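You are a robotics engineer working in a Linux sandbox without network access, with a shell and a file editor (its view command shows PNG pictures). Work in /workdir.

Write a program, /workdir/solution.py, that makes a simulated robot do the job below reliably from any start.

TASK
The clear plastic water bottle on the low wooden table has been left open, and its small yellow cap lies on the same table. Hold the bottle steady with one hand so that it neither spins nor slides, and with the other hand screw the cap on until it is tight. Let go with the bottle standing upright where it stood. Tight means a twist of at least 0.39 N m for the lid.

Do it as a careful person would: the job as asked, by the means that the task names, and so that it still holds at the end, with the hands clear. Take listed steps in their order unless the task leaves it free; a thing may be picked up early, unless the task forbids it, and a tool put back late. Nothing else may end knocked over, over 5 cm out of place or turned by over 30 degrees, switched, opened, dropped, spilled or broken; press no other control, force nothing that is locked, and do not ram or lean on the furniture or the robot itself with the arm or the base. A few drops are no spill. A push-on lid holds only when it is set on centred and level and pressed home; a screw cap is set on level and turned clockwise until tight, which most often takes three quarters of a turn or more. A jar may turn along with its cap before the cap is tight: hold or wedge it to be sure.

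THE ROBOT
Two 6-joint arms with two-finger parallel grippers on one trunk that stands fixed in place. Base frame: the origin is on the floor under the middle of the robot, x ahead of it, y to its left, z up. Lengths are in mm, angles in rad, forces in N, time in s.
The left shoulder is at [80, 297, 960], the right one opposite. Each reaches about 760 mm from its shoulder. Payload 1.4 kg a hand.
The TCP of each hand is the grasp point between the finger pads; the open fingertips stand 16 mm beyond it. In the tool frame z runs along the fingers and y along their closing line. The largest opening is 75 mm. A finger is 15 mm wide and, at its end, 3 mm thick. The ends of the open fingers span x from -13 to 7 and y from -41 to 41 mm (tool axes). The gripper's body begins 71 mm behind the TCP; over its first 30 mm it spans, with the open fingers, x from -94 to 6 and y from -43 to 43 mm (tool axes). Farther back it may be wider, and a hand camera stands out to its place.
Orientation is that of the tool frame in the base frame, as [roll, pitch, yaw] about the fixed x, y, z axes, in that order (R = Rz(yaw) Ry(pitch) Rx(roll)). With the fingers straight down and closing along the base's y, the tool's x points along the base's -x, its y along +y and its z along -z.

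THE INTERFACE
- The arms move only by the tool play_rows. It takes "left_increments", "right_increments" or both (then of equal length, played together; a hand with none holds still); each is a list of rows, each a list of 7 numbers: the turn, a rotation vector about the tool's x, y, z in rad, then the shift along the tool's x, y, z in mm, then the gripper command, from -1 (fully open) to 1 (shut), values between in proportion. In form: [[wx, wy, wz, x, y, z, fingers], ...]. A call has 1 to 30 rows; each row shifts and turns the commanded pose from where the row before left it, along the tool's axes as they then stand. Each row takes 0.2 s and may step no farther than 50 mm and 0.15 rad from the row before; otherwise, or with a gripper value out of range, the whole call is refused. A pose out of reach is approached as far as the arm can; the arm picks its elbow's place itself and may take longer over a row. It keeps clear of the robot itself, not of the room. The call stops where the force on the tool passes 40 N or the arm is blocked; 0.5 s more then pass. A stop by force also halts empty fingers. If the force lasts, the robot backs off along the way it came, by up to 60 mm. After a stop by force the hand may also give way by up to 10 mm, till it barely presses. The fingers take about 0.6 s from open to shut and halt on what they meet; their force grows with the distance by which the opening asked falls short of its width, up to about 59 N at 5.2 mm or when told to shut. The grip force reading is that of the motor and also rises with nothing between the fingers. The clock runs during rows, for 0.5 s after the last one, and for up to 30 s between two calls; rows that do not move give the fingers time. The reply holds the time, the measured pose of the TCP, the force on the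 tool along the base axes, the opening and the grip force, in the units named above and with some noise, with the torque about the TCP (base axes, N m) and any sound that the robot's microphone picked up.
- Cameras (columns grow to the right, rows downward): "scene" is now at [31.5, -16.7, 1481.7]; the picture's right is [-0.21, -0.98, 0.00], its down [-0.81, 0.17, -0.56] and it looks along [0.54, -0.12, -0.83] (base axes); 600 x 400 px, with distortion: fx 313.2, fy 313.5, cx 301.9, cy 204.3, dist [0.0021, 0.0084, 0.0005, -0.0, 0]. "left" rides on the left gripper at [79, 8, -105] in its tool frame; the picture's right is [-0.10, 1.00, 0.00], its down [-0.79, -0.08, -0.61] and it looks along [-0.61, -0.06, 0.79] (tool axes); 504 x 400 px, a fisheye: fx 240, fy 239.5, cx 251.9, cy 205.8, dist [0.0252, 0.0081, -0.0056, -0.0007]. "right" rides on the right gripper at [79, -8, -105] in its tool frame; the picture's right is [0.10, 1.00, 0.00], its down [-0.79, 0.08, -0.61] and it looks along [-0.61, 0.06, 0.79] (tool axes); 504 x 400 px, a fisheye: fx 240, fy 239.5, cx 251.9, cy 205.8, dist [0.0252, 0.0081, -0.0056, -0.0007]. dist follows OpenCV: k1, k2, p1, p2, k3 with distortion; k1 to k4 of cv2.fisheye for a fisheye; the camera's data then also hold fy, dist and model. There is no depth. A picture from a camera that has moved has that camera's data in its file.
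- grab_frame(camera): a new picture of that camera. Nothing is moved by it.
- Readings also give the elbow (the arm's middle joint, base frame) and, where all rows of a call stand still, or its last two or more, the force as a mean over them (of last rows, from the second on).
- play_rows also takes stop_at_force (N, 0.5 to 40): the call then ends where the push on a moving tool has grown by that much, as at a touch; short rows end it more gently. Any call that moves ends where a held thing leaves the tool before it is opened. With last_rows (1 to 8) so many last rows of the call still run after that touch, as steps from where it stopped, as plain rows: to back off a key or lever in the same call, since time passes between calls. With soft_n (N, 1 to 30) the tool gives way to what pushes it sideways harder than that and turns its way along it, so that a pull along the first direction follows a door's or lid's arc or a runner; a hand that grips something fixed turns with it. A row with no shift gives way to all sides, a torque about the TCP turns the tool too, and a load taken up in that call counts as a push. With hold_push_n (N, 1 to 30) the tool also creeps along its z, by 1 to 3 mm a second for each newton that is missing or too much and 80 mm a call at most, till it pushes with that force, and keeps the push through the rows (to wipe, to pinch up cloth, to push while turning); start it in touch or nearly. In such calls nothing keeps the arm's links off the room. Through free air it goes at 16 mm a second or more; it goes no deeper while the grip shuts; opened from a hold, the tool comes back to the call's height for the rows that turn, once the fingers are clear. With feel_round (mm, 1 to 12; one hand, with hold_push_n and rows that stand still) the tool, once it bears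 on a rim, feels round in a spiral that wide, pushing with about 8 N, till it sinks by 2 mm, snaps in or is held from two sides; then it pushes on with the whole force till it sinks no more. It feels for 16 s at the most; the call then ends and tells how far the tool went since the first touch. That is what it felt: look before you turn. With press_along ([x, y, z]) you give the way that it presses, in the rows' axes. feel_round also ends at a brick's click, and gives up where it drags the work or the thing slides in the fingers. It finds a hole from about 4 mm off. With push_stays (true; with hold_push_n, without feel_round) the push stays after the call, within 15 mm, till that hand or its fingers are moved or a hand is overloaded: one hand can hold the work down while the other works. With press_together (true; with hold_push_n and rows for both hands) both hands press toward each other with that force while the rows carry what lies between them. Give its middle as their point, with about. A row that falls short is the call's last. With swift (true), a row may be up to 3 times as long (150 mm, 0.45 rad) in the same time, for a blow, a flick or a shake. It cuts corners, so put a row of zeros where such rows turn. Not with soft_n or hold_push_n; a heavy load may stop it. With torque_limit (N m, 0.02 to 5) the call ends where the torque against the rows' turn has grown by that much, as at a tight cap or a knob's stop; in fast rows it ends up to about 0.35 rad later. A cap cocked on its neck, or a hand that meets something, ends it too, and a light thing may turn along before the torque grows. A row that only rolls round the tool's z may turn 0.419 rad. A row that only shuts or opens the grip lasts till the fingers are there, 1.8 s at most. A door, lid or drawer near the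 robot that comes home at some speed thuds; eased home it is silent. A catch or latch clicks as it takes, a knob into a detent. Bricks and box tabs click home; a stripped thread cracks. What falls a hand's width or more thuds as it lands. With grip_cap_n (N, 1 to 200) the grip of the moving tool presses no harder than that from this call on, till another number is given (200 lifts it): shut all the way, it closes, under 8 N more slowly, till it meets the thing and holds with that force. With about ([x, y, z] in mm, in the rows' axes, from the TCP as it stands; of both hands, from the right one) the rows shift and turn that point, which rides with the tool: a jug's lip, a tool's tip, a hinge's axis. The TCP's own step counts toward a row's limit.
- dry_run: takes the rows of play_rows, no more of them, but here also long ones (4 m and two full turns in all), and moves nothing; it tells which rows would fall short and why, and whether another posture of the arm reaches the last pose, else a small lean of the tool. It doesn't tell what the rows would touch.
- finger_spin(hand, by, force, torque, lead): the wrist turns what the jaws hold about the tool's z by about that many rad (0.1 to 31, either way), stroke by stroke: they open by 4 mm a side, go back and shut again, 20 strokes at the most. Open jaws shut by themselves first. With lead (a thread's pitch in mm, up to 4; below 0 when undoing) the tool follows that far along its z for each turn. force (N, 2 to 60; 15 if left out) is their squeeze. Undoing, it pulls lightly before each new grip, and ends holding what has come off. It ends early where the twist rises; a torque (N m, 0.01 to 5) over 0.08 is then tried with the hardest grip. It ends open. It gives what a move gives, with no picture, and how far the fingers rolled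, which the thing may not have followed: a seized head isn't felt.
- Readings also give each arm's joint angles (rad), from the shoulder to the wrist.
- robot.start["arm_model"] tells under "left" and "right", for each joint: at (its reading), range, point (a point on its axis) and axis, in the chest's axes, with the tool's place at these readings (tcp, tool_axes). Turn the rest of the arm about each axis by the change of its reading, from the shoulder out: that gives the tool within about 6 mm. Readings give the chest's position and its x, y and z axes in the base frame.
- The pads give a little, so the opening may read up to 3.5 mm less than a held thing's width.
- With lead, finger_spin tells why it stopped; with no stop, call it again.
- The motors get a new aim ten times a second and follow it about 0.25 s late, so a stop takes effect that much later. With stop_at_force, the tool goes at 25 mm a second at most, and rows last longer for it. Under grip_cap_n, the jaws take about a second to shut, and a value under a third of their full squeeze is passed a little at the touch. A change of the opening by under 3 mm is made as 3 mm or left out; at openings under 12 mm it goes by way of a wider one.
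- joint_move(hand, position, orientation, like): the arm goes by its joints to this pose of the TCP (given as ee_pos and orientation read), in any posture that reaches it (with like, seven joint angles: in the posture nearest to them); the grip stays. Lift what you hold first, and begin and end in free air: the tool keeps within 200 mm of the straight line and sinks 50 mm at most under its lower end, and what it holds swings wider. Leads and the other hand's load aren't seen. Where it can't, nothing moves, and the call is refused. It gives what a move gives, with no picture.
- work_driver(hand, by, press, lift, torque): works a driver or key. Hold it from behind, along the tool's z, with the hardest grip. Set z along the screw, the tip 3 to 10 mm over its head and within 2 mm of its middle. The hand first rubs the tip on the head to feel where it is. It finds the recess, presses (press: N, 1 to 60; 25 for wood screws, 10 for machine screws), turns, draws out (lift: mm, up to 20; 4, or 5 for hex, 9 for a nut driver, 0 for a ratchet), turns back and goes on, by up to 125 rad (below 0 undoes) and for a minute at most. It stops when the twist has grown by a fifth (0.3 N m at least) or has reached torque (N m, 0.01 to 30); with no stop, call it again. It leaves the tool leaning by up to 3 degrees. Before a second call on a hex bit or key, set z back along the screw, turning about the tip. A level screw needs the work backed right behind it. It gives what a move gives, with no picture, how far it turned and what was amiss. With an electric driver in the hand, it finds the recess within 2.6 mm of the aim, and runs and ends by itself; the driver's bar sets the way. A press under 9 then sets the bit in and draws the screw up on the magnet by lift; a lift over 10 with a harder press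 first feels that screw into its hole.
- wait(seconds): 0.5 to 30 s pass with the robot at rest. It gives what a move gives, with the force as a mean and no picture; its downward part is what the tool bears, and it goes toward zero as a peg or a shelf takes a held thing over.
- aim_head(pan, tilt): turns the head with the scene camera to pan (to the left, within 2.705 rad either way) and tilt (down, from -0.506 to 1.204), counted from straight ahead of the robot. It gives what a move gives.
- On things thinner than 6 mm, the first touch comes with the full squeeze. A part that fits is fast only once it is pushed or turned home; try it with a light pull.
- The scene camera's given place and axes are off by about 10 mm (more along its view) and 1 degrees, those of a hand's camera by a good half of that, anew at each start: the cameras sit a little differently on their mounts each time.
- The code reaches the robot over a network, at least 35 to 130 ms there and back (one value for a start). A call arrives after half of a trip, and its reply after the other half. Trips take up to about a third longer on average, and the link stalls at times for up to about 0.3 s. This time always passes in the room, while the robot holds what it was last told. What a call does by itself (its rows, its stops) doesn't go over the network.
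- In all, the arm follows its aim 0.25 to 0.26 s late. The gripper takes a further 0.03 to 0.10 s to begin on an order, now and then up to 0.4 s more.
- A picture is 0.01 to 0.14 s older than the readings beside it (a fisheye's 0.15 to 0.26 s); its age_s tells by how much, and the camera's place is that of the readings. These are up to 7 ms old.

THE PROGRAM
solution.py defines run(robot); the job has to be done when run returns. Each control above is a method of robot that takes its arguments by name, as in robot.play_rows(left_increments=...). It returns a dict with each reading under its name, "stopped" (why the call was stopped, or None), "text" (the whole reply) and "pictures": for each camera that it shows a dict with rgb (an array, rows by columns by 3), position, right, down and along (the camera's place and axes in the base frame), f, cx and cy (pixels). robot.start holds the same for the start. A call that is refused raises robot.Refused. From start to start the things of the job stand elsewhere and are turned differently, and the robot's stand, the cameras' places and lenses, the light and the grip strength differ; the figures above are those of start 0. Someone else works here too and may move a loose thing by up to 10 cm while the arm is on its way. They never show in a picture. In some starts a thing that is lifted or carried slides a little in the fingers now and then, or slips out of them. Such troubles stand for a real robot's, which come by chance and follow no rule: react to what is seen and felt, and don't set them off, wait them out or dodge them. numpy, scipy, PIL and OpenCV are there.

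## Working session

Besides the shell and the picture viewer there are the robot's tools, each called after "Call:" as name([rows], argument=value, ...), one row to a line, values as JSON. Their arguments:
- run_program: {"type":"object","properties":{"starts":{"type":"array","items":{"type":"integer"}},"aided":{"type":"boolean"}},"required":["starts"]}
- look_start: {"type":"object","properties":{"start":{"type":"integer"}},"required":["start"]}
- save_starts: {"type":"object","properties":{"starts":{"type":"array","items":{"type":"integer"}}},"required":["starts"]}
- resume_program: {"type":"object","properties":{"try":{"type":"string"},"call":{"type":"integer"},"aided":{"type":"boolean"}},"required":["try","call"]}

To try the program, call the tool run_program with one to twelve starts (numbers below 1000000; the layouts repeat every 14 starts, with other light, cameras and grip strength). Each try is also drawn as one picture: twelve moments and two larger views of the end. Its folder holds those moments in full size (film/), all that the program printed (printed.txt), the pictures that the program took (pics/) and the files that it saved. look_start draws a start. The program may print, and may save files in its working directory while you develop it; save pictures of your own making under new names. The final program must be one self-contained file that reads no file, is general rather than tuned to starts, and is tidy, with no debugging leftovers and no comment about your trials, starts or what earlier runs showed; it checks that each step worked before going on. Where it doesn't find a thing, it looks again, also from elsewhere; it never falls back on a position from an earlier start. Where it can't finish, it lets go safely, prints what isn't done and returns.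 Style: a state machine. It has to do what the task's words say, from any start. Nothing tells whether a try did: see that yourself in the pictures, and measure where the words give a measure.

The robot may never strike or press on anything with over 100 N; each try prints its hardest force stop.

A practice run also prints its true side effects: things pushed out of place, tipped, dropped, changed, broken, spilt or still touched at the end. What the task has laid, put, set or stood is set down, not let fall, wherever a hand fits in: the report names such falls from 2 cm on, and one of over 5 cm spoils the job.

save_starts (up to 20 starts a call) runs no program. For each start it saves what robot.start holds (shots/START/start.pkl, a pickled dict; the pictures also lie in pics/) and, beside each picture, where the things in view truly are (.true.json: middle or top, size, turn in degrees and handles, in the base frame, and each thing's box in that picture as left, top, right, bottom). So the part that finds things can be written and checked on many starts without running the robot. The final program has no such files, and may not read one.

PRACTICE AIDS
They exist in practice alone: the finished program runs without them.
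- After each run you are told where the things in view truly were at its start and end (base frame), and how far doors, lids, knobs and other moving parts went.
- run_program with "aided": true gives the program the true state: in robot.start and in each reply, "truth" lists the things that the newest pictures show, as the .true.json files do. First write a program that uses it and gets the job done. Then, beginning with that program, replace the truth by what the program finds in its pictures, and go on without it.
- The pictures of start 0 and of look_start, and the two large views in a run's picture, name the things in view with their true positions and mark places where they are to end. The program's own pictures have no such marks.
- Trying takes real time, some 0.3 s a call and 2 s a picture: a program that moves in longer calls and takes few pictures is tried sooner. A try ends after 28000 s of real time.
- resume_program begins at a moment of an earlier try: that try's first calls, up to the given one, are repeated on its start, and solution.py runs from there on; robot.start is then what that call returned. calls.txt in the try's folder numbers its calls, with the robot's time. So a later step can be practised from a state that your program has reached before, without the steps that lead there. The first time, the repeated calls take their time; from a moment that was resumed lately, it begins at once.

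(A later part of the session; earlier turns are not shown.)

```bash
cd /workdir/dev; ls; cat mk.sh; wc -l p*.py; cat p0_head.py; cat p3_job.py
```

```text
core0.py
dbg.py
e1.py
e10.py
e11.py
e12.py
e13.py
e14.py
e15.py
e16.py
e17.py
e18.py
e19.py
e2.py
e20.py
e21.py
e22.py
e3.py
e4.py
e5.py
e6.py
e7.py
e8.py
e9.py
faults.py
fing.py
fing2.py
fl.py
kin.py
lib.py
manh.py
mk.sh
off.py
p0_head.py
p1_vision.py
p1_vision_v3.bak
p2_hand.py
p2_hand_v1.bak
p2_hand_v2.bak
p2_hand_v3.bak
p3_job.py
p3_job_v1.bak
p3_job_v2.bak
p3_job_v3.bak
x1.py
x2.py
x3.py
x4.py
x5.py
x6.py
x7.py
x8.py
#!/bin/bash
cd /workdir/dev; cat p0_head.py p1_vision.py p2_hand.py "$@" > ../solution.py; python3 -m py_compile ../solution.py
   44 p0_head.py
  393 p1_vision.py
  260 p2_hand.py
  461 p3_job.py
 1158 total
"""Screw the yellow cap onto the open water bottle.

Lengths are in mm, angles in rad, and poses in the base frame unless a name says otherwise.
"""
import copy
from collections import Counter
from functools import cached_property

import cv2
import numpy as np
from scipy import ndimage
from scipy.optimize import least_squares
from scipy.spatial.transform import Rotation

UP = np.array([0.0, 0.0, 1.0])
DEG = np.pi / 180

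# The things of the job; heights count from the bottle's foot.
CAP_RADIUS, CAP_HEIGHT = 15.8, 13.0
BOTTLE_RADIUS, BOTTLE_HEIGHT = 32.0, 213.0
COLLAR_RADIUS, COLLAR_WIDTH, COLLAR_LEVEL = 15.3, 3.0, 198.0
LABEL_BAND_LEVEL = 63.0

# The hand, in tool axes; a finger's y counts outward from its pad.
FULL_OPENING = 75.0
FINGER_OUTLINE = np.array([[6, 6.7, -8], [6, 2.6, 15], [6, 1.8, 16], [4, 0, 16], [-6, 0, 14], [-20.5, 0, -4]])
FINGER_SAMPLES = (10, 1, 2, 2, 10)
FINGER_CORNER = np.array([6.0, 0.0, 16.0])
HAND_HALF_WIDTH, WRIST_SWING = 45.0, 90.0
FAR_ROOM = 70.0  # how far beyond the cap's first place the arm may reach
RIGHT_SHOULDER = np.array([80.0, -297.0, 960.0])

# The left hand takes the bottle from the side, low down; the right hand leans so that its camera looks level.
BOTTLE_AZIMUTH, BOTTLE_TILT, BOTTLE_GRIP_LEVEL, BOTTLE_SQUEEZE = -68 * DEG, 65 * DEG, 70.0, 55.0
CAP_TILT, SET_ON_AZIMUTH = 45 * DEG, 48 * DEG
PICK_OPENING, REGRIP_OPENING, CARRY_SQUEEZE, TURN_SQUEEZE = 50.0, 60.0, 40.0, 60.0

# Bare neck between collar and cap: the most that shows under a seated cap, and under one that is screwed home.
SEATED_GAP, HOME_GAP = 7.0, 4.5
# The cap's middle over the collar's: while it waits over the rim, and once it has dropped onto the thread.
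HOVER_LEVEL, SEATED_LEVEL = 23.0, 15.5
HOVER_SHORT = (6.0, 9.0, 3.0, 6.0, 12.0, 0.0)  # how far short of the neck it comes down, at each attempt
# Twists in N m: the cap is tight from 0.39 on, and the readings are coarse.
AIMED_TWIST, TWIST_LIMIT, TWIST_PER_TURN = 0.55, 0.7, 0.03 / DEG


# ---------------------------------------------------------------- the job

class Failed(Exception):
    """The job cannot be finished."""


class Job:
    """The state machine. Each state is a method that does one step, checks it and returns the next state."""

    MOST_VISITS = {"aim_cap": 16, "set_on": 12, "turn_cap": 40, "regrip": 50, "loosen_cap": 20, "check_home": 3}
    USUAL_VISITS = 8

    def __init__(self, robot):
        self.link = Link(robot)
        self.left, self.right = Hand(self.link, "left"), Hand(self.link, "right")
        self.visits = Counter()
        self.home = None  # where the cap was first seen
        self.cap = self.bottle = self.neck = None  # the cap; the collar as the left and the right hand see it
        self.holds_bottle = False
        self.barred = []  # azimuths from which the hand could not get down to the cap
        self.pick_path = None  # the poses by which the cap was picked up, while it is being carried
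        self.held = self.held_tilt = None  # the cap's middle in tool axes, and the tool's tilt that makes it level
        self.misses = 0  # how often the cap did not drop onto the neck
        self.stroke = self.stroke_ends = None  # azimuths of a stroke, and the collar as it is seen from them
        self.upright = None  # how far aside the collar lay in those two views after the first stroke
        self.drag = self.stroke_shift = None  # how far a stroke pulls the neck along, and the shift against that
        self.torques, self.twist, self.turned, self.gap = [], 0.0, 0.0, np.inf

    def run(self):
        state = self.survey
        try:
            while state:
                name = state.__name__
                self.visits[name] += 1
                if self.visits[name] > self.MOST_VISITS.get(name, self.USUAL_VISITS):
                    raise Failed(f"the step '{name}' kept going wrong")
                state = state()
        except (Failed, Blocked, self.link.robot.Refused, ValueError) as trouble:
            print(f"Not done, the cap is not known to be tight on the standing bottle: {trouble}.")
            self.stand_down()

    # ------------------------------------------------ states

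    def survey(self):
        """Find the cap with both hand cameras, which also tells how high the table is."""
        for offset in (None, (0, 0, 80), (-50, -100, 0), (100, 0, 0)):
            if offset:
                self.right.shift(np.r_[offset, 0, 0, 0])
            for hand in (self.left, self.right):
                view = hand.look()
                place = find_cap(view)
                if place is not None:
                    self.cap = self.cap or Spot(place, 100.0)
                    self.cap.update(view, place)
            if self.cap:
                self.home = self.cap.position
                return self.locate_bottle
        raise Failed("the cap was not found")

    def locate_bottle(self):
        """Look along the table from its left until the bottle shows."""
        level = self.home[2] - CAP_HEIGHT / 2 + COLLAR_LEVEL
        for offset, azimuth in (((-80, 340, 290), -70), ((-70, 470, 290), -75), ((-110, 250, 320), -50),
                                ((-130, 380, 330), -30)):
            view = self.left.look_from(self.home + offset, pointing(azimuth * DEG, 40 * DEG))
            place = find_bottle(view, level) if view else None
            if place is not None:
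                self.bottle = Spot(place, 25.0)
                self.bottle.update(view, fit_collar(view, place)[0], range_error=0.06)
                return self.hold_bottle
        raise Failed("the bottle was not found")

    def hold_bottle(self):
        """Come down beside the bottle, watching its collar, then slide the fingers round it and shut them."""
        hand, axes, ahead = self.left, pointing(BOTTLE_AZIMUTH, BOTTLE_TILT), heading(BOTTLE_AZIMUTH)
        for back, up in ((160, 70), (150, -10), (120, -100)):
            hand.move(self.bottle.position - back * ahead + up * UP, axes)
            view = hand.look()
            place, match = seek_collar(view, self.bottle.position)
            if match < 0.85 or not self.bottle.update(view, place, range_error=0.06):
                self.leave_bottle(160 - back)
                return self.locate_bottle
        goal = self.bottle.position - 2 * ahead + (BOTTLE_GRIP_LEVEL - COLLAR_LEVEL) * UP
        hand.move(goal - 65 * ahead, axes)
        hand.settle(goal - 60 * ahead, axes, within=1.5)
        asides = np.arange(-40, 41, 4)
        view, collars = hand.look(), self.bottle.position + asides[:, None] * np.cross(UP, ahead)
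        scores = np.max([label_scores(view, collars + up * UP) for up in (-4, 0, 4)], axis=0)
        if scores.max() < 0.5 or abs(asides[scores > scores.max() - 0.1].mean()) > 10:
            self.leave_bottle(90)
            return self.locate_bottle
        hand.move(goal, axes, stride=10.0)
        hand.settle(goal, axes, within=2.0, tries=3)
        hand.grip(0.0, BOTTLE_SQUEEZE)
        if not self.has_bottle():
            self.leave_bottle(140)
            return self.locate_bottle
        self.holds_bottle = True
        return self.find_neck if self.pick_path else self.locate_cap

    def locate_cap(self):
        """Look down on the table from over the height of the bottle."""
        hand, height = self.right, self.bottle.position[2] + 85
        hand.release(PICK_OPENING)
        self.raise_right(height)
        for middle, offset, azimuth in ((self.cap.position, (-30, -15), 20), (self.home, (0, -120), 20),
                                        (self.bottle.position, (-60, -90), 55), (self.home, (-40, -100), 70),
                                        (self.bottle.position, (-90, -20), 30)):
            view = hand.look_from(np.r_[middle[:2] + offset, height], pointing(azimuth * DEG, 10 * DEG))
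            place = find_cap(view, self.home) if view else None
            if place is not None:
                self.cap = Spot(place, 100.0)
                self.cap.doubt[2, 2], self.cap.position[2] = 8.0 ** 2, self.home[2]
                self.cap.update(view, place)
                return self.take_cap
        return self.make_room("the cap is nowhere on the table")

    def take_cap(self):
        """Come down on the cap, watching it, pinch it just over the table and lift it."""
        hand, azimuth, passed = self.right, self.pick_azimuth(), []
        if azimuth is None:
            return self.make_room("there is no room for the hand round the cap")
        try:
            for stage, search in enumerate((None, 20.0, 10.0, 10.0)):
                pose = self.way_down(azimuth)[stage]
                hand.move(*pose)
                passed.append(pose)
                if stage == 3:
                    hand.settle(*pose, within=2.0, tries=3)
                if search:
                    view = hand.look()
                    place, match = seek(view, cap_outline, self.cap.position, search, 0.8 * search)
                    if match < 0.55 or not self.cap.update(view, place):
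                        self.retrace(passed[:-1])
                        return self.locate_cap
            pose = self.way_down(azimuth)[-1]
            if hand.settle(*pose, within=1.5, tries=3) > 6:
                raise Blocked("the right hand could not get down to the cap")
        except Blocked:
            self.barred.append(azimuth)
            self.retrace(passed)
            return self.locate_cap
        hand.grip(0.0, CARRY_SQUEEZE)
        self.held, self.held_tilt = hand.to_tool(self.cap.position) * [1, 0, 1], CAP_TILT
        if not self.has_cap():
            hand.grip(PICK_OPENING)
        self.retrace(passed)
        if not self.has_cap():
            return self.locate_cap
        self.pick_path, self.misses = [*passed, pose], 0
        return self.find_neck if self.holds_bottle else self.locate_bottle

    def find_neck(self):
        """Carry the cap over the bottle and down toward the neck, watching the collar."""
        hand = self.right
        self.neck = Spot(self.bottle.position, 20.0)
        azimuth = SET_ON_AZIMUTH + (0, 10, -8)[(self.visits["find_neck"] - 1) % 3] * DEG
        for height, search in ((58, 32.0), (38, 12.0)):
            hand.shift(hand.gap(*self.cap_pose(self.neck.position + height * UP, azimuth)), stride=15.0)
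            if not self.has_cap():
                return self.check_neck
            view = hand.look()
            place, match = seek_collar(view, self.neck.position, across=search)
            if match < 0.75 or not self.neck.update(view, place):
                return self.find_neck
        return self.aim_cap

    def aim_cap(self):
        """Hold the cap level just over the neck's rim, a little short of it."""
        hand = self.right
        for _ in range(2):
            hand.settle(*self.cap_pose(self.hover(), SET_ON_AZIMUTH), within=1.5, tries=4)
            if not self.has_cap():
                return self.check_neck
            view = hand.look()
            place, match = seek_collar(view, self.neck.position, across=5.0, deep=4.0)
            if match < 0.7 or not self.neck.update(view, place):
                return self.find_neck
            if not self.measure_held(view):
                return self.put_cap_back
        return self.set_on

    def set_on(self):
        """Lower the cap, swaying it sideways. Pressed on the rim, the soft wrist slides it ahead until it drops in."""
        hand, ahead = self.right, heading(SET_ON_AZIMUTH)
        aside, sways = np.cross(UP, ahead), np.diff(DEG * np.sin(np.arange(13) * np.pi / 3))
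        hand.settle(*self.cap_pose(self.hover(), SET_ON_AZIMUTH), within=1.5, tries=3)
        for _ in range(10):
            off = hand.to_base(self.held) - self.neck.position
            sunk = off[2] < SEATED_LEVEL
            if not sunk and off @ ahead > 5:
                break
            descent = np.r_[-3 * UP - np.clip(off @ aside, -1.5, 1.5) * aside, 0, 0, 0] / len(sways)
            ended = hand.follow([descent + sway * hand.jacobian[:, 5] * (not sunk) for sway in sways])
            if ended or sunk or not self.has_cap():
                break
        if not self.has_cap():
            return self.check_neck
        view = hand.look()
        place, match = seek_collar(view, self.neck.position, across=6.0, deep=4.0)
        self.gap = gap_over_collar(view, place)
        if match > 0.6 and self.gap < SEATED_GAP:
            self.begin_turning()
            return self.turn_cap
        self.misses += 1
        hand.shift(np.r_[20 * UP, 0, 0, 0], stride=5.0)
        return self.put_cap_back if self.misses == len(HOVER_SHORT) else self.aim_cap

    def check_neck(self):
        """The cap has left the fingers: it may have dropped onto the neck, or else onto the table."""
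        self.right.release(REGRIP_OPENING)
        if not self.see_capped(self.neck):
            return self.locate_cap
        self.begin_turning()
        return self.regrip

    def turn_cap(self):
        """One clockwise stroke, in pieces that get shorter as the twist grows. It steers the neck back upright."""
        hand = self.right
        if not self.has_bottle():
            raise Failed("the bottle has left the left hand")
        goal = hand.to_base(self.held) + self.stroke_shift - 2 * UP
        left_over, afresh = hand.azimuth - self.stroke[1], self.twist < 0.15
        while left_over > 0.5 * DEG:
            longest = np.clip((AIMED_TWIST + 0.05 - self.twist) / TWIST_PER_TURN, 4 * DEG, 18 * DEG)
            share = 1 / np.ceil(left_over / longest)
            steps = self.arc(-share * left_over, share * (goal - hand.to_base(self.held)))
            before = hand.azimuth
            hand.follow(steps, afresh, torque_limit=TWIST_LIMIT)
            self.turned += before - hand.azimuth
            left_over, afresh = (1 - share) * left_over, False
            if not self.has_cap():
                break
            self.torques.append([hand.reading("wrist_torque")[2], -self.left.reading("wrist_torque")[2]])
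            friction = np.clip(np.median(self.torques[:7], axis=0), -0.25, 0.25)
            self.twist = np.mean(self.torques[-1] - friction)
            if self.twist > AIMED_TWIST:
                return self.check_home
        return self.regrip

    def regrip(self):
        """Let go of the cap, swing the open fingers back round it and take it again."""
        self.right.release(REGRIP_OPENING)
        seen = [self.right.azimuth < self.stroke[1] + 5 * DEG and self.see_capped(self.stroke_ends[1]),
                self.swing_to(0)]
        if not any(seen):
            return self.locate_cap
        self.stroke_shift = self.steer() if all(seen) else -self.drag
        return self.turn_cap if self.shut_on_cap(0) else self.regrip

    def check_home(self):
        """A cap that is tight has also come down to the collar; one that jams sooner is cocked."""
        self.right.release(REGRIP_OPENING)
        self.neck = Spot(self.neck.position, 5.0)
        if not self.see_capped(self.neck):
            return self.regrip
        return self.let_go if self.gap < HOME_GAP and self.turned > np.pi else self.loosen_cap

    def loosen_cap(self):
        """One stroke back, until the cap is off its thread and can settle level."""
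        hand = self.right
        if not self.swing_to(1):
            return self.regrip
        if self.shut_on_cap(1):
            before = hand.azimuth
            hand.follow(self.arc(self.stroke[0] - before, np.zeros(3)), afresh=True, torque_limit=1.5 * TWIST_LIMIT)
            self.turned -= hand.azimuth - before
        hand.release(REGRIP_OPENING)
        if self.turned > -20 * DEG:
            return self.loosen_cap
        self.twist = self.turned = 0.0
        return self.regrip

    def let_go(self):
        """Take both hands away, and see that the bottle still stands where it was held."""
        hand, held_at = self.right, self.neck.position
        hand.shift(hand.gap(*self.cap_pose(held_at + 45 * UP, np.mean(self.stroke))), stride=5.0)
        self.leave_bottle(110)
        stands = self.see_capped(self.neck) and np.linalg.norm(self.neck.position - held_at) < 25
        self.raise_right(held_at[2] + 130)
        if not stands:
            raise Failed("the bottle is not seen where it stood")
        print(f"Done: the cap is tight, at about {self.twist:.2f} N m, and the bottle stands free.")
        return None

    def put_cap_back(self):
        """Set a cap that hangs badly in the fingers down on the table, to take it anew."""
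        self.set_cap_down()
        return self.locate_cap

    # ------------------------------------------------ checks and plans

    def has_bottle(self):
        return abs(self.left.width + 2 - 2 * BOTTLE_RADIUS) < 4

    def has_cap(self):
        if self.right.opening == 0 and abs(self.right.width + 1 - 2 * CAP_RADIUS) < 3:
            return True
        self.pick_path = None
        return False

    def measure_held(self, view):
        """Follow how the cap slides and tips in the fingers; returns whether it can still be set on."""
        hand = self.right
        axis = hand.axes @ pointing(0.0, self.held_tilt)[2]
        trials = hand.to_base(self.held) + np.arange(-9, 5.1, 0.5)[:, None] * UP
        guess = trials[outline_scores(view, skirt_outline, trials).argmax()]
        place, axis, match = fit_outline(view, skirt_outline, guess, axis, ways=UP[None], hinge=hand.axes[:, 1])
        if match < 0.5:
            return False
        self.held = hand.to_tool(place)
        across, _, along = -axis @ hand.axes
        if abs(np.arctan2(across, along) - self.held_tilt) > 6 * DEG:
            self.held_tilt = np.arctan2(across, along)
        return abs(self.held_tilt - CAP_TILT) < 12 * DEG

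    def see_capped(self, collar):
        """Look whether the cap sits on the neck, and note the collar's place and the gap over it."""
        for across in (10.0, 25.0):
            view = self.right.look()
            place, match = seek(view, capped_outline, collar.position, across, 0.7 * across)
            gap = gap_over_collar(view, place)
            if match > 0.6 and 0.5 < gap < np.inf:
                collar.update(view, place, range_error=0.035, roam=1.5)
                self.gap = min(gap, SEATED_GAP)
                return True
        return False

    def cap_pose(self, place, azimuth):
        """The pose of the tool that puts the held cap level, with its middle at this place."""
        axes = pointing(azimuth, self.held_tilt)
        return place - axes @ self.held, axes

    def hover(self):
        """Where the cap's middle waits over the rim; after each miss it starts from another distance."""
        return self.neck.position + HOVER_LEVEL * UP - HOVER_SHORT[self.misses] * heading(SET_ON_AZIMUTH)

    def way_down(self, azimuth):
        """Poses from over the bottle's height down to the grip on the cap, which lies on the table."""
        axes, table = pointing(azimuth, CAP_TILT), self.cap.position - CAP_HEIGHT / 2 * UP
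        stages = ((45, BOTTLE_HEIGHT + 50), (45, 115), (25, 55), (0, 18), (0, 4))
        return [(table - back * heading(azimuth) + up * UP - axes @ FINGER_CORNER, axes) for back, up in stages]

    def pick_azimuth(self):
        """The heading for taking the cap that leaves most room round the hand and its wrist, or None."""
        discs = [(self.bottle.position, BOTTLE_RADIUS)]
        if self.holds_bottle:
            discs += [(self.bottle.position - back * heading(BOTTLE_AZIMUTH), HAND_HALF_WIDTH)
                      for back in (50, 100, 150, 200)]

        def room(azimuth):
            gaps = [self.home[0] + FAR_ROOM - self.cap.position[0] - WRIST_SWING * (1 - np.cos(azimuth))]
            for centre, radius in discs:
                along, across, _ = (centre - self.cap.position) @ turn(azimuth * UP)
                gaps.append(np.hypot(max(along - 16, -220 - along, 0), max(abs(across) - HAND_HALF_WIDTH, 0)) - radius)
            return min(gaps)

        azimuths = [a for a in np.arange(-60, 91, 10) * DEG if room(a) > 5 and a not in self.barred]
        azimuths.sort(key=lambda a: 0.2 * abs(a / DEG - 20) - min(room(a), 25))
        return next((a for a in azimuths if self.right.reaches(self.way_down(a))), None)

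    def begin_turning(self):
        """The cap sits on the neck: plan the strokes and start counting the turn and the twist."""
        self.stroke, self.upright, self.drag = self.plan_stroke(), None, np.zeros(3)
        self.stroke_shift = (self.neck.position - self.right.to_base(self.held)) * [1, 1, 0]
        self.stroke_ends = [Spot(self.neck.position, 3.0), Spot(self.neck.position, 3.0)]
        self.pick_path, self.torques, self.twist, self.turned = None, [], 0.0, 0.0

    def plan_stroke(self):
        """The azimuths between which the right hand can turn the cap, with reach to spare and clear of the left."""
        place = self.neck.position + 6 * UP

        def free(azimuth, spare):
            return self.right.reaches([self.cap_pose(at, azimuth * DEG) for at in (place, place + spare)])

        first = next((a for a in (80, 72, 66, 60) if free(a + 2, 8 * unit(place - RIGHT_SHOULDER))), 55)
        last = next((a for a in (20, 25, 30, 35, 40) if free(a - 3, np.array([-4, 8, 8]))), 45)
        return first * DEG, last * DEG

    def steer(self):
        """The shift that brings the neck back upright. Strokes drag it, since the readings err with posture."""
        asides = np.cross(UP, [heading(azimuth) for azimuth in self.stroke])
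        seen = np.sum(asides * [end.position for end in self.stroke_ends], axis=1)
        if self.upright is None:
            self.upright = seen
        off = np.linalg.pinv(asides) @ (seen - self.upright)
        self.drag = np.clip(self.drag + 0.4 * off, -6, 6)
        return np.clip(-self.drag - 0.8 * off, -8, 8)

    def arc(self, angle, shift):
        """Steps that turn the held cap about its own upright axis while they shift it."""
        count = max(int(np.ceil(abs(angle) / (4 * DEG))), 2)
        arm = self.right.position - self.right.to_base(self.held)
        arms = turn(np.linspace(0, angle, count + 1)[:, None] * UP) @ arm
        return [np.r_[step + shift / count, angle / count * UP] for step in np.diff(arms, axis=0)]

    # ------------------------------------------------ motions

    def grip_pose(self, end):
        """The pose that takes the cap on the neck at this end of the stroke, with the fingers clear of the collar."""
        axes = pointing(self.stroke[end], CAP_TILT)
        return self.stroke_ends[end].position + (COLLAR_WIDTH / 2 + self.gap + 3) * UP - axes @ FINGER_CORNER, axes

    def swing_to(self, end):
        """Swing the open fingers round the cap to this end of the stroke; returns whether the cap shows there."""
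        self.right.shift(self.right.gap(*self.grip_pose(end)))
        return self.see_capped(self.stroke_ends[end])

    def shut_on_cap(self, end):
        hand, pose = self.right, self.grip_pose(end)
        if hand.settle(*pose, within=2.0, level=DEG, tries=5) > 4:
            return False
        hand.grip(0.0, TURN_SQUEEZE)
        middle = self.stroke_ends[end].position + (COLLAR_WIDTH / 2 + self.gap + CAP_HEIGHT / 2) * UP
        self.held = hand.to_tool(middle) * [1, 0, 1]
        return self.has_cap()

    def retrace(self, path):
        for pose in reversed(path):
            self.right.shift(self.right.gap(*pose), stride=15.0)

    def raise_right(self, height):
        if self.right.position[2] < height - 20:
            self.right.shift(np.r_[0, 0, height - self.right.position[2], 0, 0, 0])

    def leave_bottle(self, back):
        """Open the left hand, draw it back this far and raise it over the bottle's height."""
        hand = self.left
        hand.release(FULL_OPENING)
        self.holds_bottle = False
        hand.shift(np.r_[-back * heading(BOTTLE_AZIMUTH), 0, 0, 0], stride=15.0)
        hand.shift(np.r_[0, 0, self.bottle.position[2] + 80 - hand.position[2], 0, 0, 0])

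    def make_room(self, trouble):
        """Take the left hand out of the way and look for the cap again; if it is away already, give up."""
        if not self.holds_bottle:
            raise Failed(trouble)
        self.leave_bottle(150)
        return self.locate_cap

    def set_cap_down(self):
        path, self.pick_path = self.pick_path, None
        self.raise_right(self.bottle.position[2] + 90)
        self.retrace(path[::-1])
        self.right.release(PICK_OPENING)
        self.retrace(path[:-1])

    def stand_down(self):
        """Leave everything resting, with the hands clear."""
        if self.pick_path and self.has_cap():
            self.set_cap_down()
        self.right.release(REGRIP_OPENING)
        if self.bottle:
            self.leave_bottle(110 if self.left.position[2] < self.bottle.position[2] else 0)
            self.raise_right(self.bottle.position[2] + 130)


def run(robot):
    Job(robot).run()
```

```bash
cd /workdir/dev; cat p2_hand.py
```

```text
# ---------------------------------------------------------------- hands

def heading(azimuth):
    return np.array([np.cos(azimuth), np.sin(azimuth), 0.0])


def pointing(azimuth, tilt):
    """Tool axes with the closing line level and the fingers raised by tilt from straight down, toward azimuth."""
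    return turn(azimuth * UP) @ turn([0.0, -tilt, 0.0]) @ np.diag([-1.0, 1.0, -1.0])


def divided(motion, stride, angle):
    """A shift and turn as equal steps of at most this size."""
    count = int(np.ceil(max(np.linalg.norm(motion[:3]) / stride, np.linalg.norm(motion[3:]) / angle, 1e-6)))
    return [motion / count] * count


def in_joints(jacobian, motion):
    return np.linalg.lstsq(jacobian, motion, rcond=None)[0]


class Blocked(Exception):
    """A hand could not get where it was sent."""


class Link:
    """The robot and its newest readings."""

    def __init__(self, robot):
        self.robot, self.readings = robot, robot.start

    def call(self, control, **arguments):
        self.readings = getattr(self.robot, control)(**arguments)
        return self.readings


class Hand:
    """One arm with its gripper and camera. It learns from each picture how far its readings lean."""

    # Unknown turns: of each joint, of the tool on the wrist, and the play, which is new after each move.
    LEAN_SPREAD = np.array([0.5, 0.7, 0.1, 0.7, 3, 3, 3] + [0.4] * 3 + [0.35] * 3) * DEG
    # How far friction keeps each joint behind its command.
    DEAD_BANDS = np.array([0.22, 0.65, 0.0, 0.3, 0.45, 0.35, 0.28]) * DEG

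    def __init__(self, link, side):
        self.link, self.side = link, side
        self.joints = link.robot.start["arm_model"][side]
        self.opening = FULL_OPENING
        self.leans, self.doubt = np.zeros(13), np.diag(self.LEAN_SPREAD ** 2)
        view = View(link.robot.start["pictures"][side])
        self.given_place = self.read_axes.T @ (view.origin - self.position)
        self.camera_axes = self.read_axes.T @ view.axes
        self.shifts = []
        self.aim, self.aim_known, self.slack = (self.position, self.read_axes), True, np.zeros(7)

    def reading(self, name):
        return np.array(self.link.readings[f"{self.side}_{name}"], float)

    @property
    def position(self):
        return self.reading("ee_pos")

    @property
    def width(self):
        return float(self.reading("width"))

    @property
    def azimuth(self):
        return np.arctan2(self.axes[1, 2], self.axes[0, 2])

    @property
    def read_axes(self):
        return Rotation.from_euler("xyz", self.reading("orientation")).as_matrix()

    @property
    def jacobian(self):
        return self.jacobian_at(self.reading("joint angles"))

    def jacobian_at(self, angles):
        """The tool's shift and turn for a turn of each joint."""
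        rotation, shift, points, axes = np.eye(3), np.zeros(3), [], []
        for at, point, axis, angle in zip(self.joints["at"], self.joints["point"], self.joints["axis"], angles):
            points.append(rotation @ point + shift)
            axes.append(rotation @ axis)
            rotation = rotation @ turn(np.multiply(axis, angle - at))
            shift = points[-1] - rotation @ point
        return np.c_[np.cross(axes, rotation @ self.joints["tcp"] + shift - points), axes].T

    @property
    def lean_axes(self):
        return np.c_[self.jacobian[3:], self.read_axes, np.eye(3)]

    @property
    def lag(self):
        """The shift and turn by which the tool trails its command."""
        return np.r_[self.aim[0] - self.position, turn_vector(self.aim[1] @ self.read_axes.T)]

    @property
    def axes(self):
        return turn(self.lean_axes @ self.leans) @ self.read_axes

    def to_base(self, point):
        return self.position + self.axes @ point

    def to_tool(self, point):
        return (point - self.position) @ self.axes

    def look(self):
        """A picture taken at rest, placed where the camera truly is."""
        self.link.call("wait", seconds=0.5)
        view = View(self.link.robot.grab_frame(camera=self.side)["pictures"][self.side])
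        if len(self.shifts) < 3 and self.opening > FULL_OPENING - 1:
            shift = camera_shift(view.placed(self.given_place, self.camera_axes), self.width)
            self.shifts += [] if shift is None else [shift]
        self.learn_lean(view)
        place = self.given_place + (np.median(self.shifts, axis=0) if self.shifts else 0)
        return view.placed(self.to_base(place), self.axes @ self.camera_axes)

    def learn_lean(self, view):
        self.leans[10:], self.doubt[10:], self.doubt[:, 10:] = 0, 0, 0
        self.doubt[10:, 10:] = np.diag(self.LEAN_SPREAD[10:] ** 2)
        model, expected = self.lean_axes, self.axes @ self.camera_axes
        spread = model @ self.doubt @ model.T
        search = np.clip(np.ceil(3 * np.sqrt(spread.diagonal().max()) / DEG), 2, 10) * DEG
        seen, firmness = true_axes(view.placed(view.origin, expected), search)
        surprise = turn_vector(seen @ expected.T)
        weight = np.linalg.inv(spread + 2 * np.linalg.inv(firmness + np.eye(3)) + (0.15 * DEG) ** 2 * np.eye(3))
        if surprise @ weight @ surprise < 30:
            gain = self.doubt @ model.T @ weight
            self.leans, self.doubt = self.leans + gain @ surprise, self.doubt - gain @ model @ self.doubt

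    def increments(self, rows):
        fingers = 1 - 2 * self.opening / FULL_OPENING
        return {f"{self.side}_increments": [[*map(float, row), fingers] for row in rows]}

    def play(self, rows, **options):
        """Play rows (turn and shift) with the present opening; returns whether they ended early."""
        for first in range(0, len(rows), 30):
            part = rows[first:first + 30]
            reply = self.link.call("play_rows", **self.increments(part), **options)
            if reply["stopped"] or "out of reach" in reply["text"]:
                self.aim, self.aim_known = (self.position, self.read_axes), bool(reply["stopped"])
                return True
            for row in part:
                self.aim = self.aim[0] + self.aim[1] @ row[3:], self.aim[1] @ turn(row[:3])
        return False

    def rows(self, steps):
        """Rows for these steps, each a shift and a turn in base axes."""
        axes, rows = self.aim[1], []
        for step in steps:
            rows.append(np.r_[step[3:] @ axes, step[:3] @ axes])
            axes = turn(step[3:]) @ axes
        return rows

    def gap(self, position, axes):
        return np.r_[position - self.position, turn_vector(axes @ self.axes.T)]

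    def follow(self, steps, afresh=False, **options):
        """Go along these steps, each joint's command leading by its dead band.

        The lag that has built up is kept, and with it any push, unless the move starts afresh.
        """
        start, lag = self.reading("joint angles"), in_joints(self.jacobian, self.lag)
        angles, jacobian, slack = start, self.jacobian, lag if afresh else self.slack
        commands = []
        for step in steps:
            lead, travel = jacobian @ slack, in_joints(jacobian, step)
            angles = angles + travel
            slack = slack + (self.DEAD_BANDS * np.sign(travel) - slack) * np.minimum(np.abs(travel) / (0.12 * DEG), 1)
            jacobian = self.jacobian_at(angles)
            commands += divided(step + jacobian @ slack - lead, 45.0, 0.14)
        ended = self.play(self.rows(commands), **options)
        if not (self.aim_known or ended) and afresh and len(steps) > 2:
            lead = jacobian @ slack
            self.aim, self.aim_known = (self.position + lead[:3], turn(lead[3:]) @ self.read_axes), True
        stuck = np.abs(self.reading("joint angles") - start) < 0.25 * DEG
        slack = np.where(stuck, self.slack + in_joints(self.jacobian, self.lag) - lag, slack)
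        self.slack = np.clip(slack, -self.DEAD_BANDS, self.DEAD_BANDS)
        return ended

    def shift(self, motion, stride=30.0):
        return self.follow(divided(motion, stride, 0.1), afresh=True)

    def move(self, position, axes, stride=30.0):
        """Go straight to a pose. If something is in the way, come back and raise Blocked."""
        origin = self.position, self.axes
        if self.shift(self.gap(position, axes), stride) or np.linalg.norm(position - self.position) > 25:
            self.shift(self.gap(*origin), stride)
            raise Blocked(f"the {self.side} hand could not get through")

    def look_from(self, position, axes):
        """A picture from this pose, or None if the hand cannot get there."""
        if not self.reaches([(position, axes)]):
            return None
        try:
            self.move(position, axes)
        except Blocked:
            return None
        return self.look()

    def reaches(self, poses):
        """Whether the arm can go through these poses without meeting its limits or the robot itself."""
        before = [(self.position, self.axes), *poses]
        steps = [np.r_[end[0] - start[0], turn_vector(end[1] @ start[1].T)] for start, end in zip(before, poses)]
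        steps[0] -= self.lag
        return "fall short" not in self.link.robot.dry_run(**self.increments(self.rows(steps)))["text"]

    def settle(self, position, axes, within=1.2, level=0.6 * DEG, tries=7):
        """Move on until the readings agree with the goal; returns how far off it stays."""
        for _ in range(tries):
            gap = self.gap(position, axes)
            if np.linalg.norm(gap[3:]) < level:
                if np.linalg.norm(gap[:3]) < within:
                    break
                gap[3:] = 0
            # Slowly in every joint, since the arm overshoots a quick step, most of all when it is stretched.
            count = int(np.clip(np.abs(in_joints(self.jacobian, gap)).max() / (0.5 * DEG), 4, 20))
            if self.follow(divided(gap / count, 5.0, 0.1) * count):
                break
        return float(np.linalg.norm(position - self.position))

    def grip(self, opening, force=200.0):
        self.opening = opening
        for _ in range(3):
            if not self.play(np.zeros((4, 6)), grip_cap_n=force):
                break

    def release(self, opening):
        """Stop pushing on what is held, then open."""
        if self.opening == 0:
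            self.play(self.rows(divided(-self.lag, 10.0, 0.05)))
            self.slack = np.zeros(7)
        if self.opening != opening:
            self.grip(opening)


class Spot:
    """Where a thing is, as one hand has seen it. A picture tells its bearing far better than its range."""

    def __init__(self, position, spread):
        self.position, self.doubt, self.seen_from = np.array(position, float), spread ** 2 * np.eye(3), None

    def update(self, view, position, range_error=0.025, roam=0.5):
        """Take in a sighting; returns False if it is so far off that the thing must have moved."""
        distance, ray = np.linalg.norm(position - view.origin), unit(position - view.origin)
        travel = 0.0 if self.seen_from is None else np.linalg.norm(view.origin - self.seen_from)
        doubt = self.doubt + (roam + 0.015 * travel) ** 2 * np.eye(3)
        along = distance * range_error * max(1.0, distance / 170)
        noise = (0.004 * distance) ** 2 * np.eye(3) + along ** 2 * np.outer(ray, ray)
        surprise, weight = position - self.position, np.linalg.inv(doubt + noise)
        self.seen_from = view.origin
        if surprise @ weight @ surprise > 40:
            self.position, self.doubt = position, noise
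            return False
        gain = doubt @ weight
        self.position, self.doubt = self.position + gain @ surprise, doubt - gain @ doubt
        return True
```

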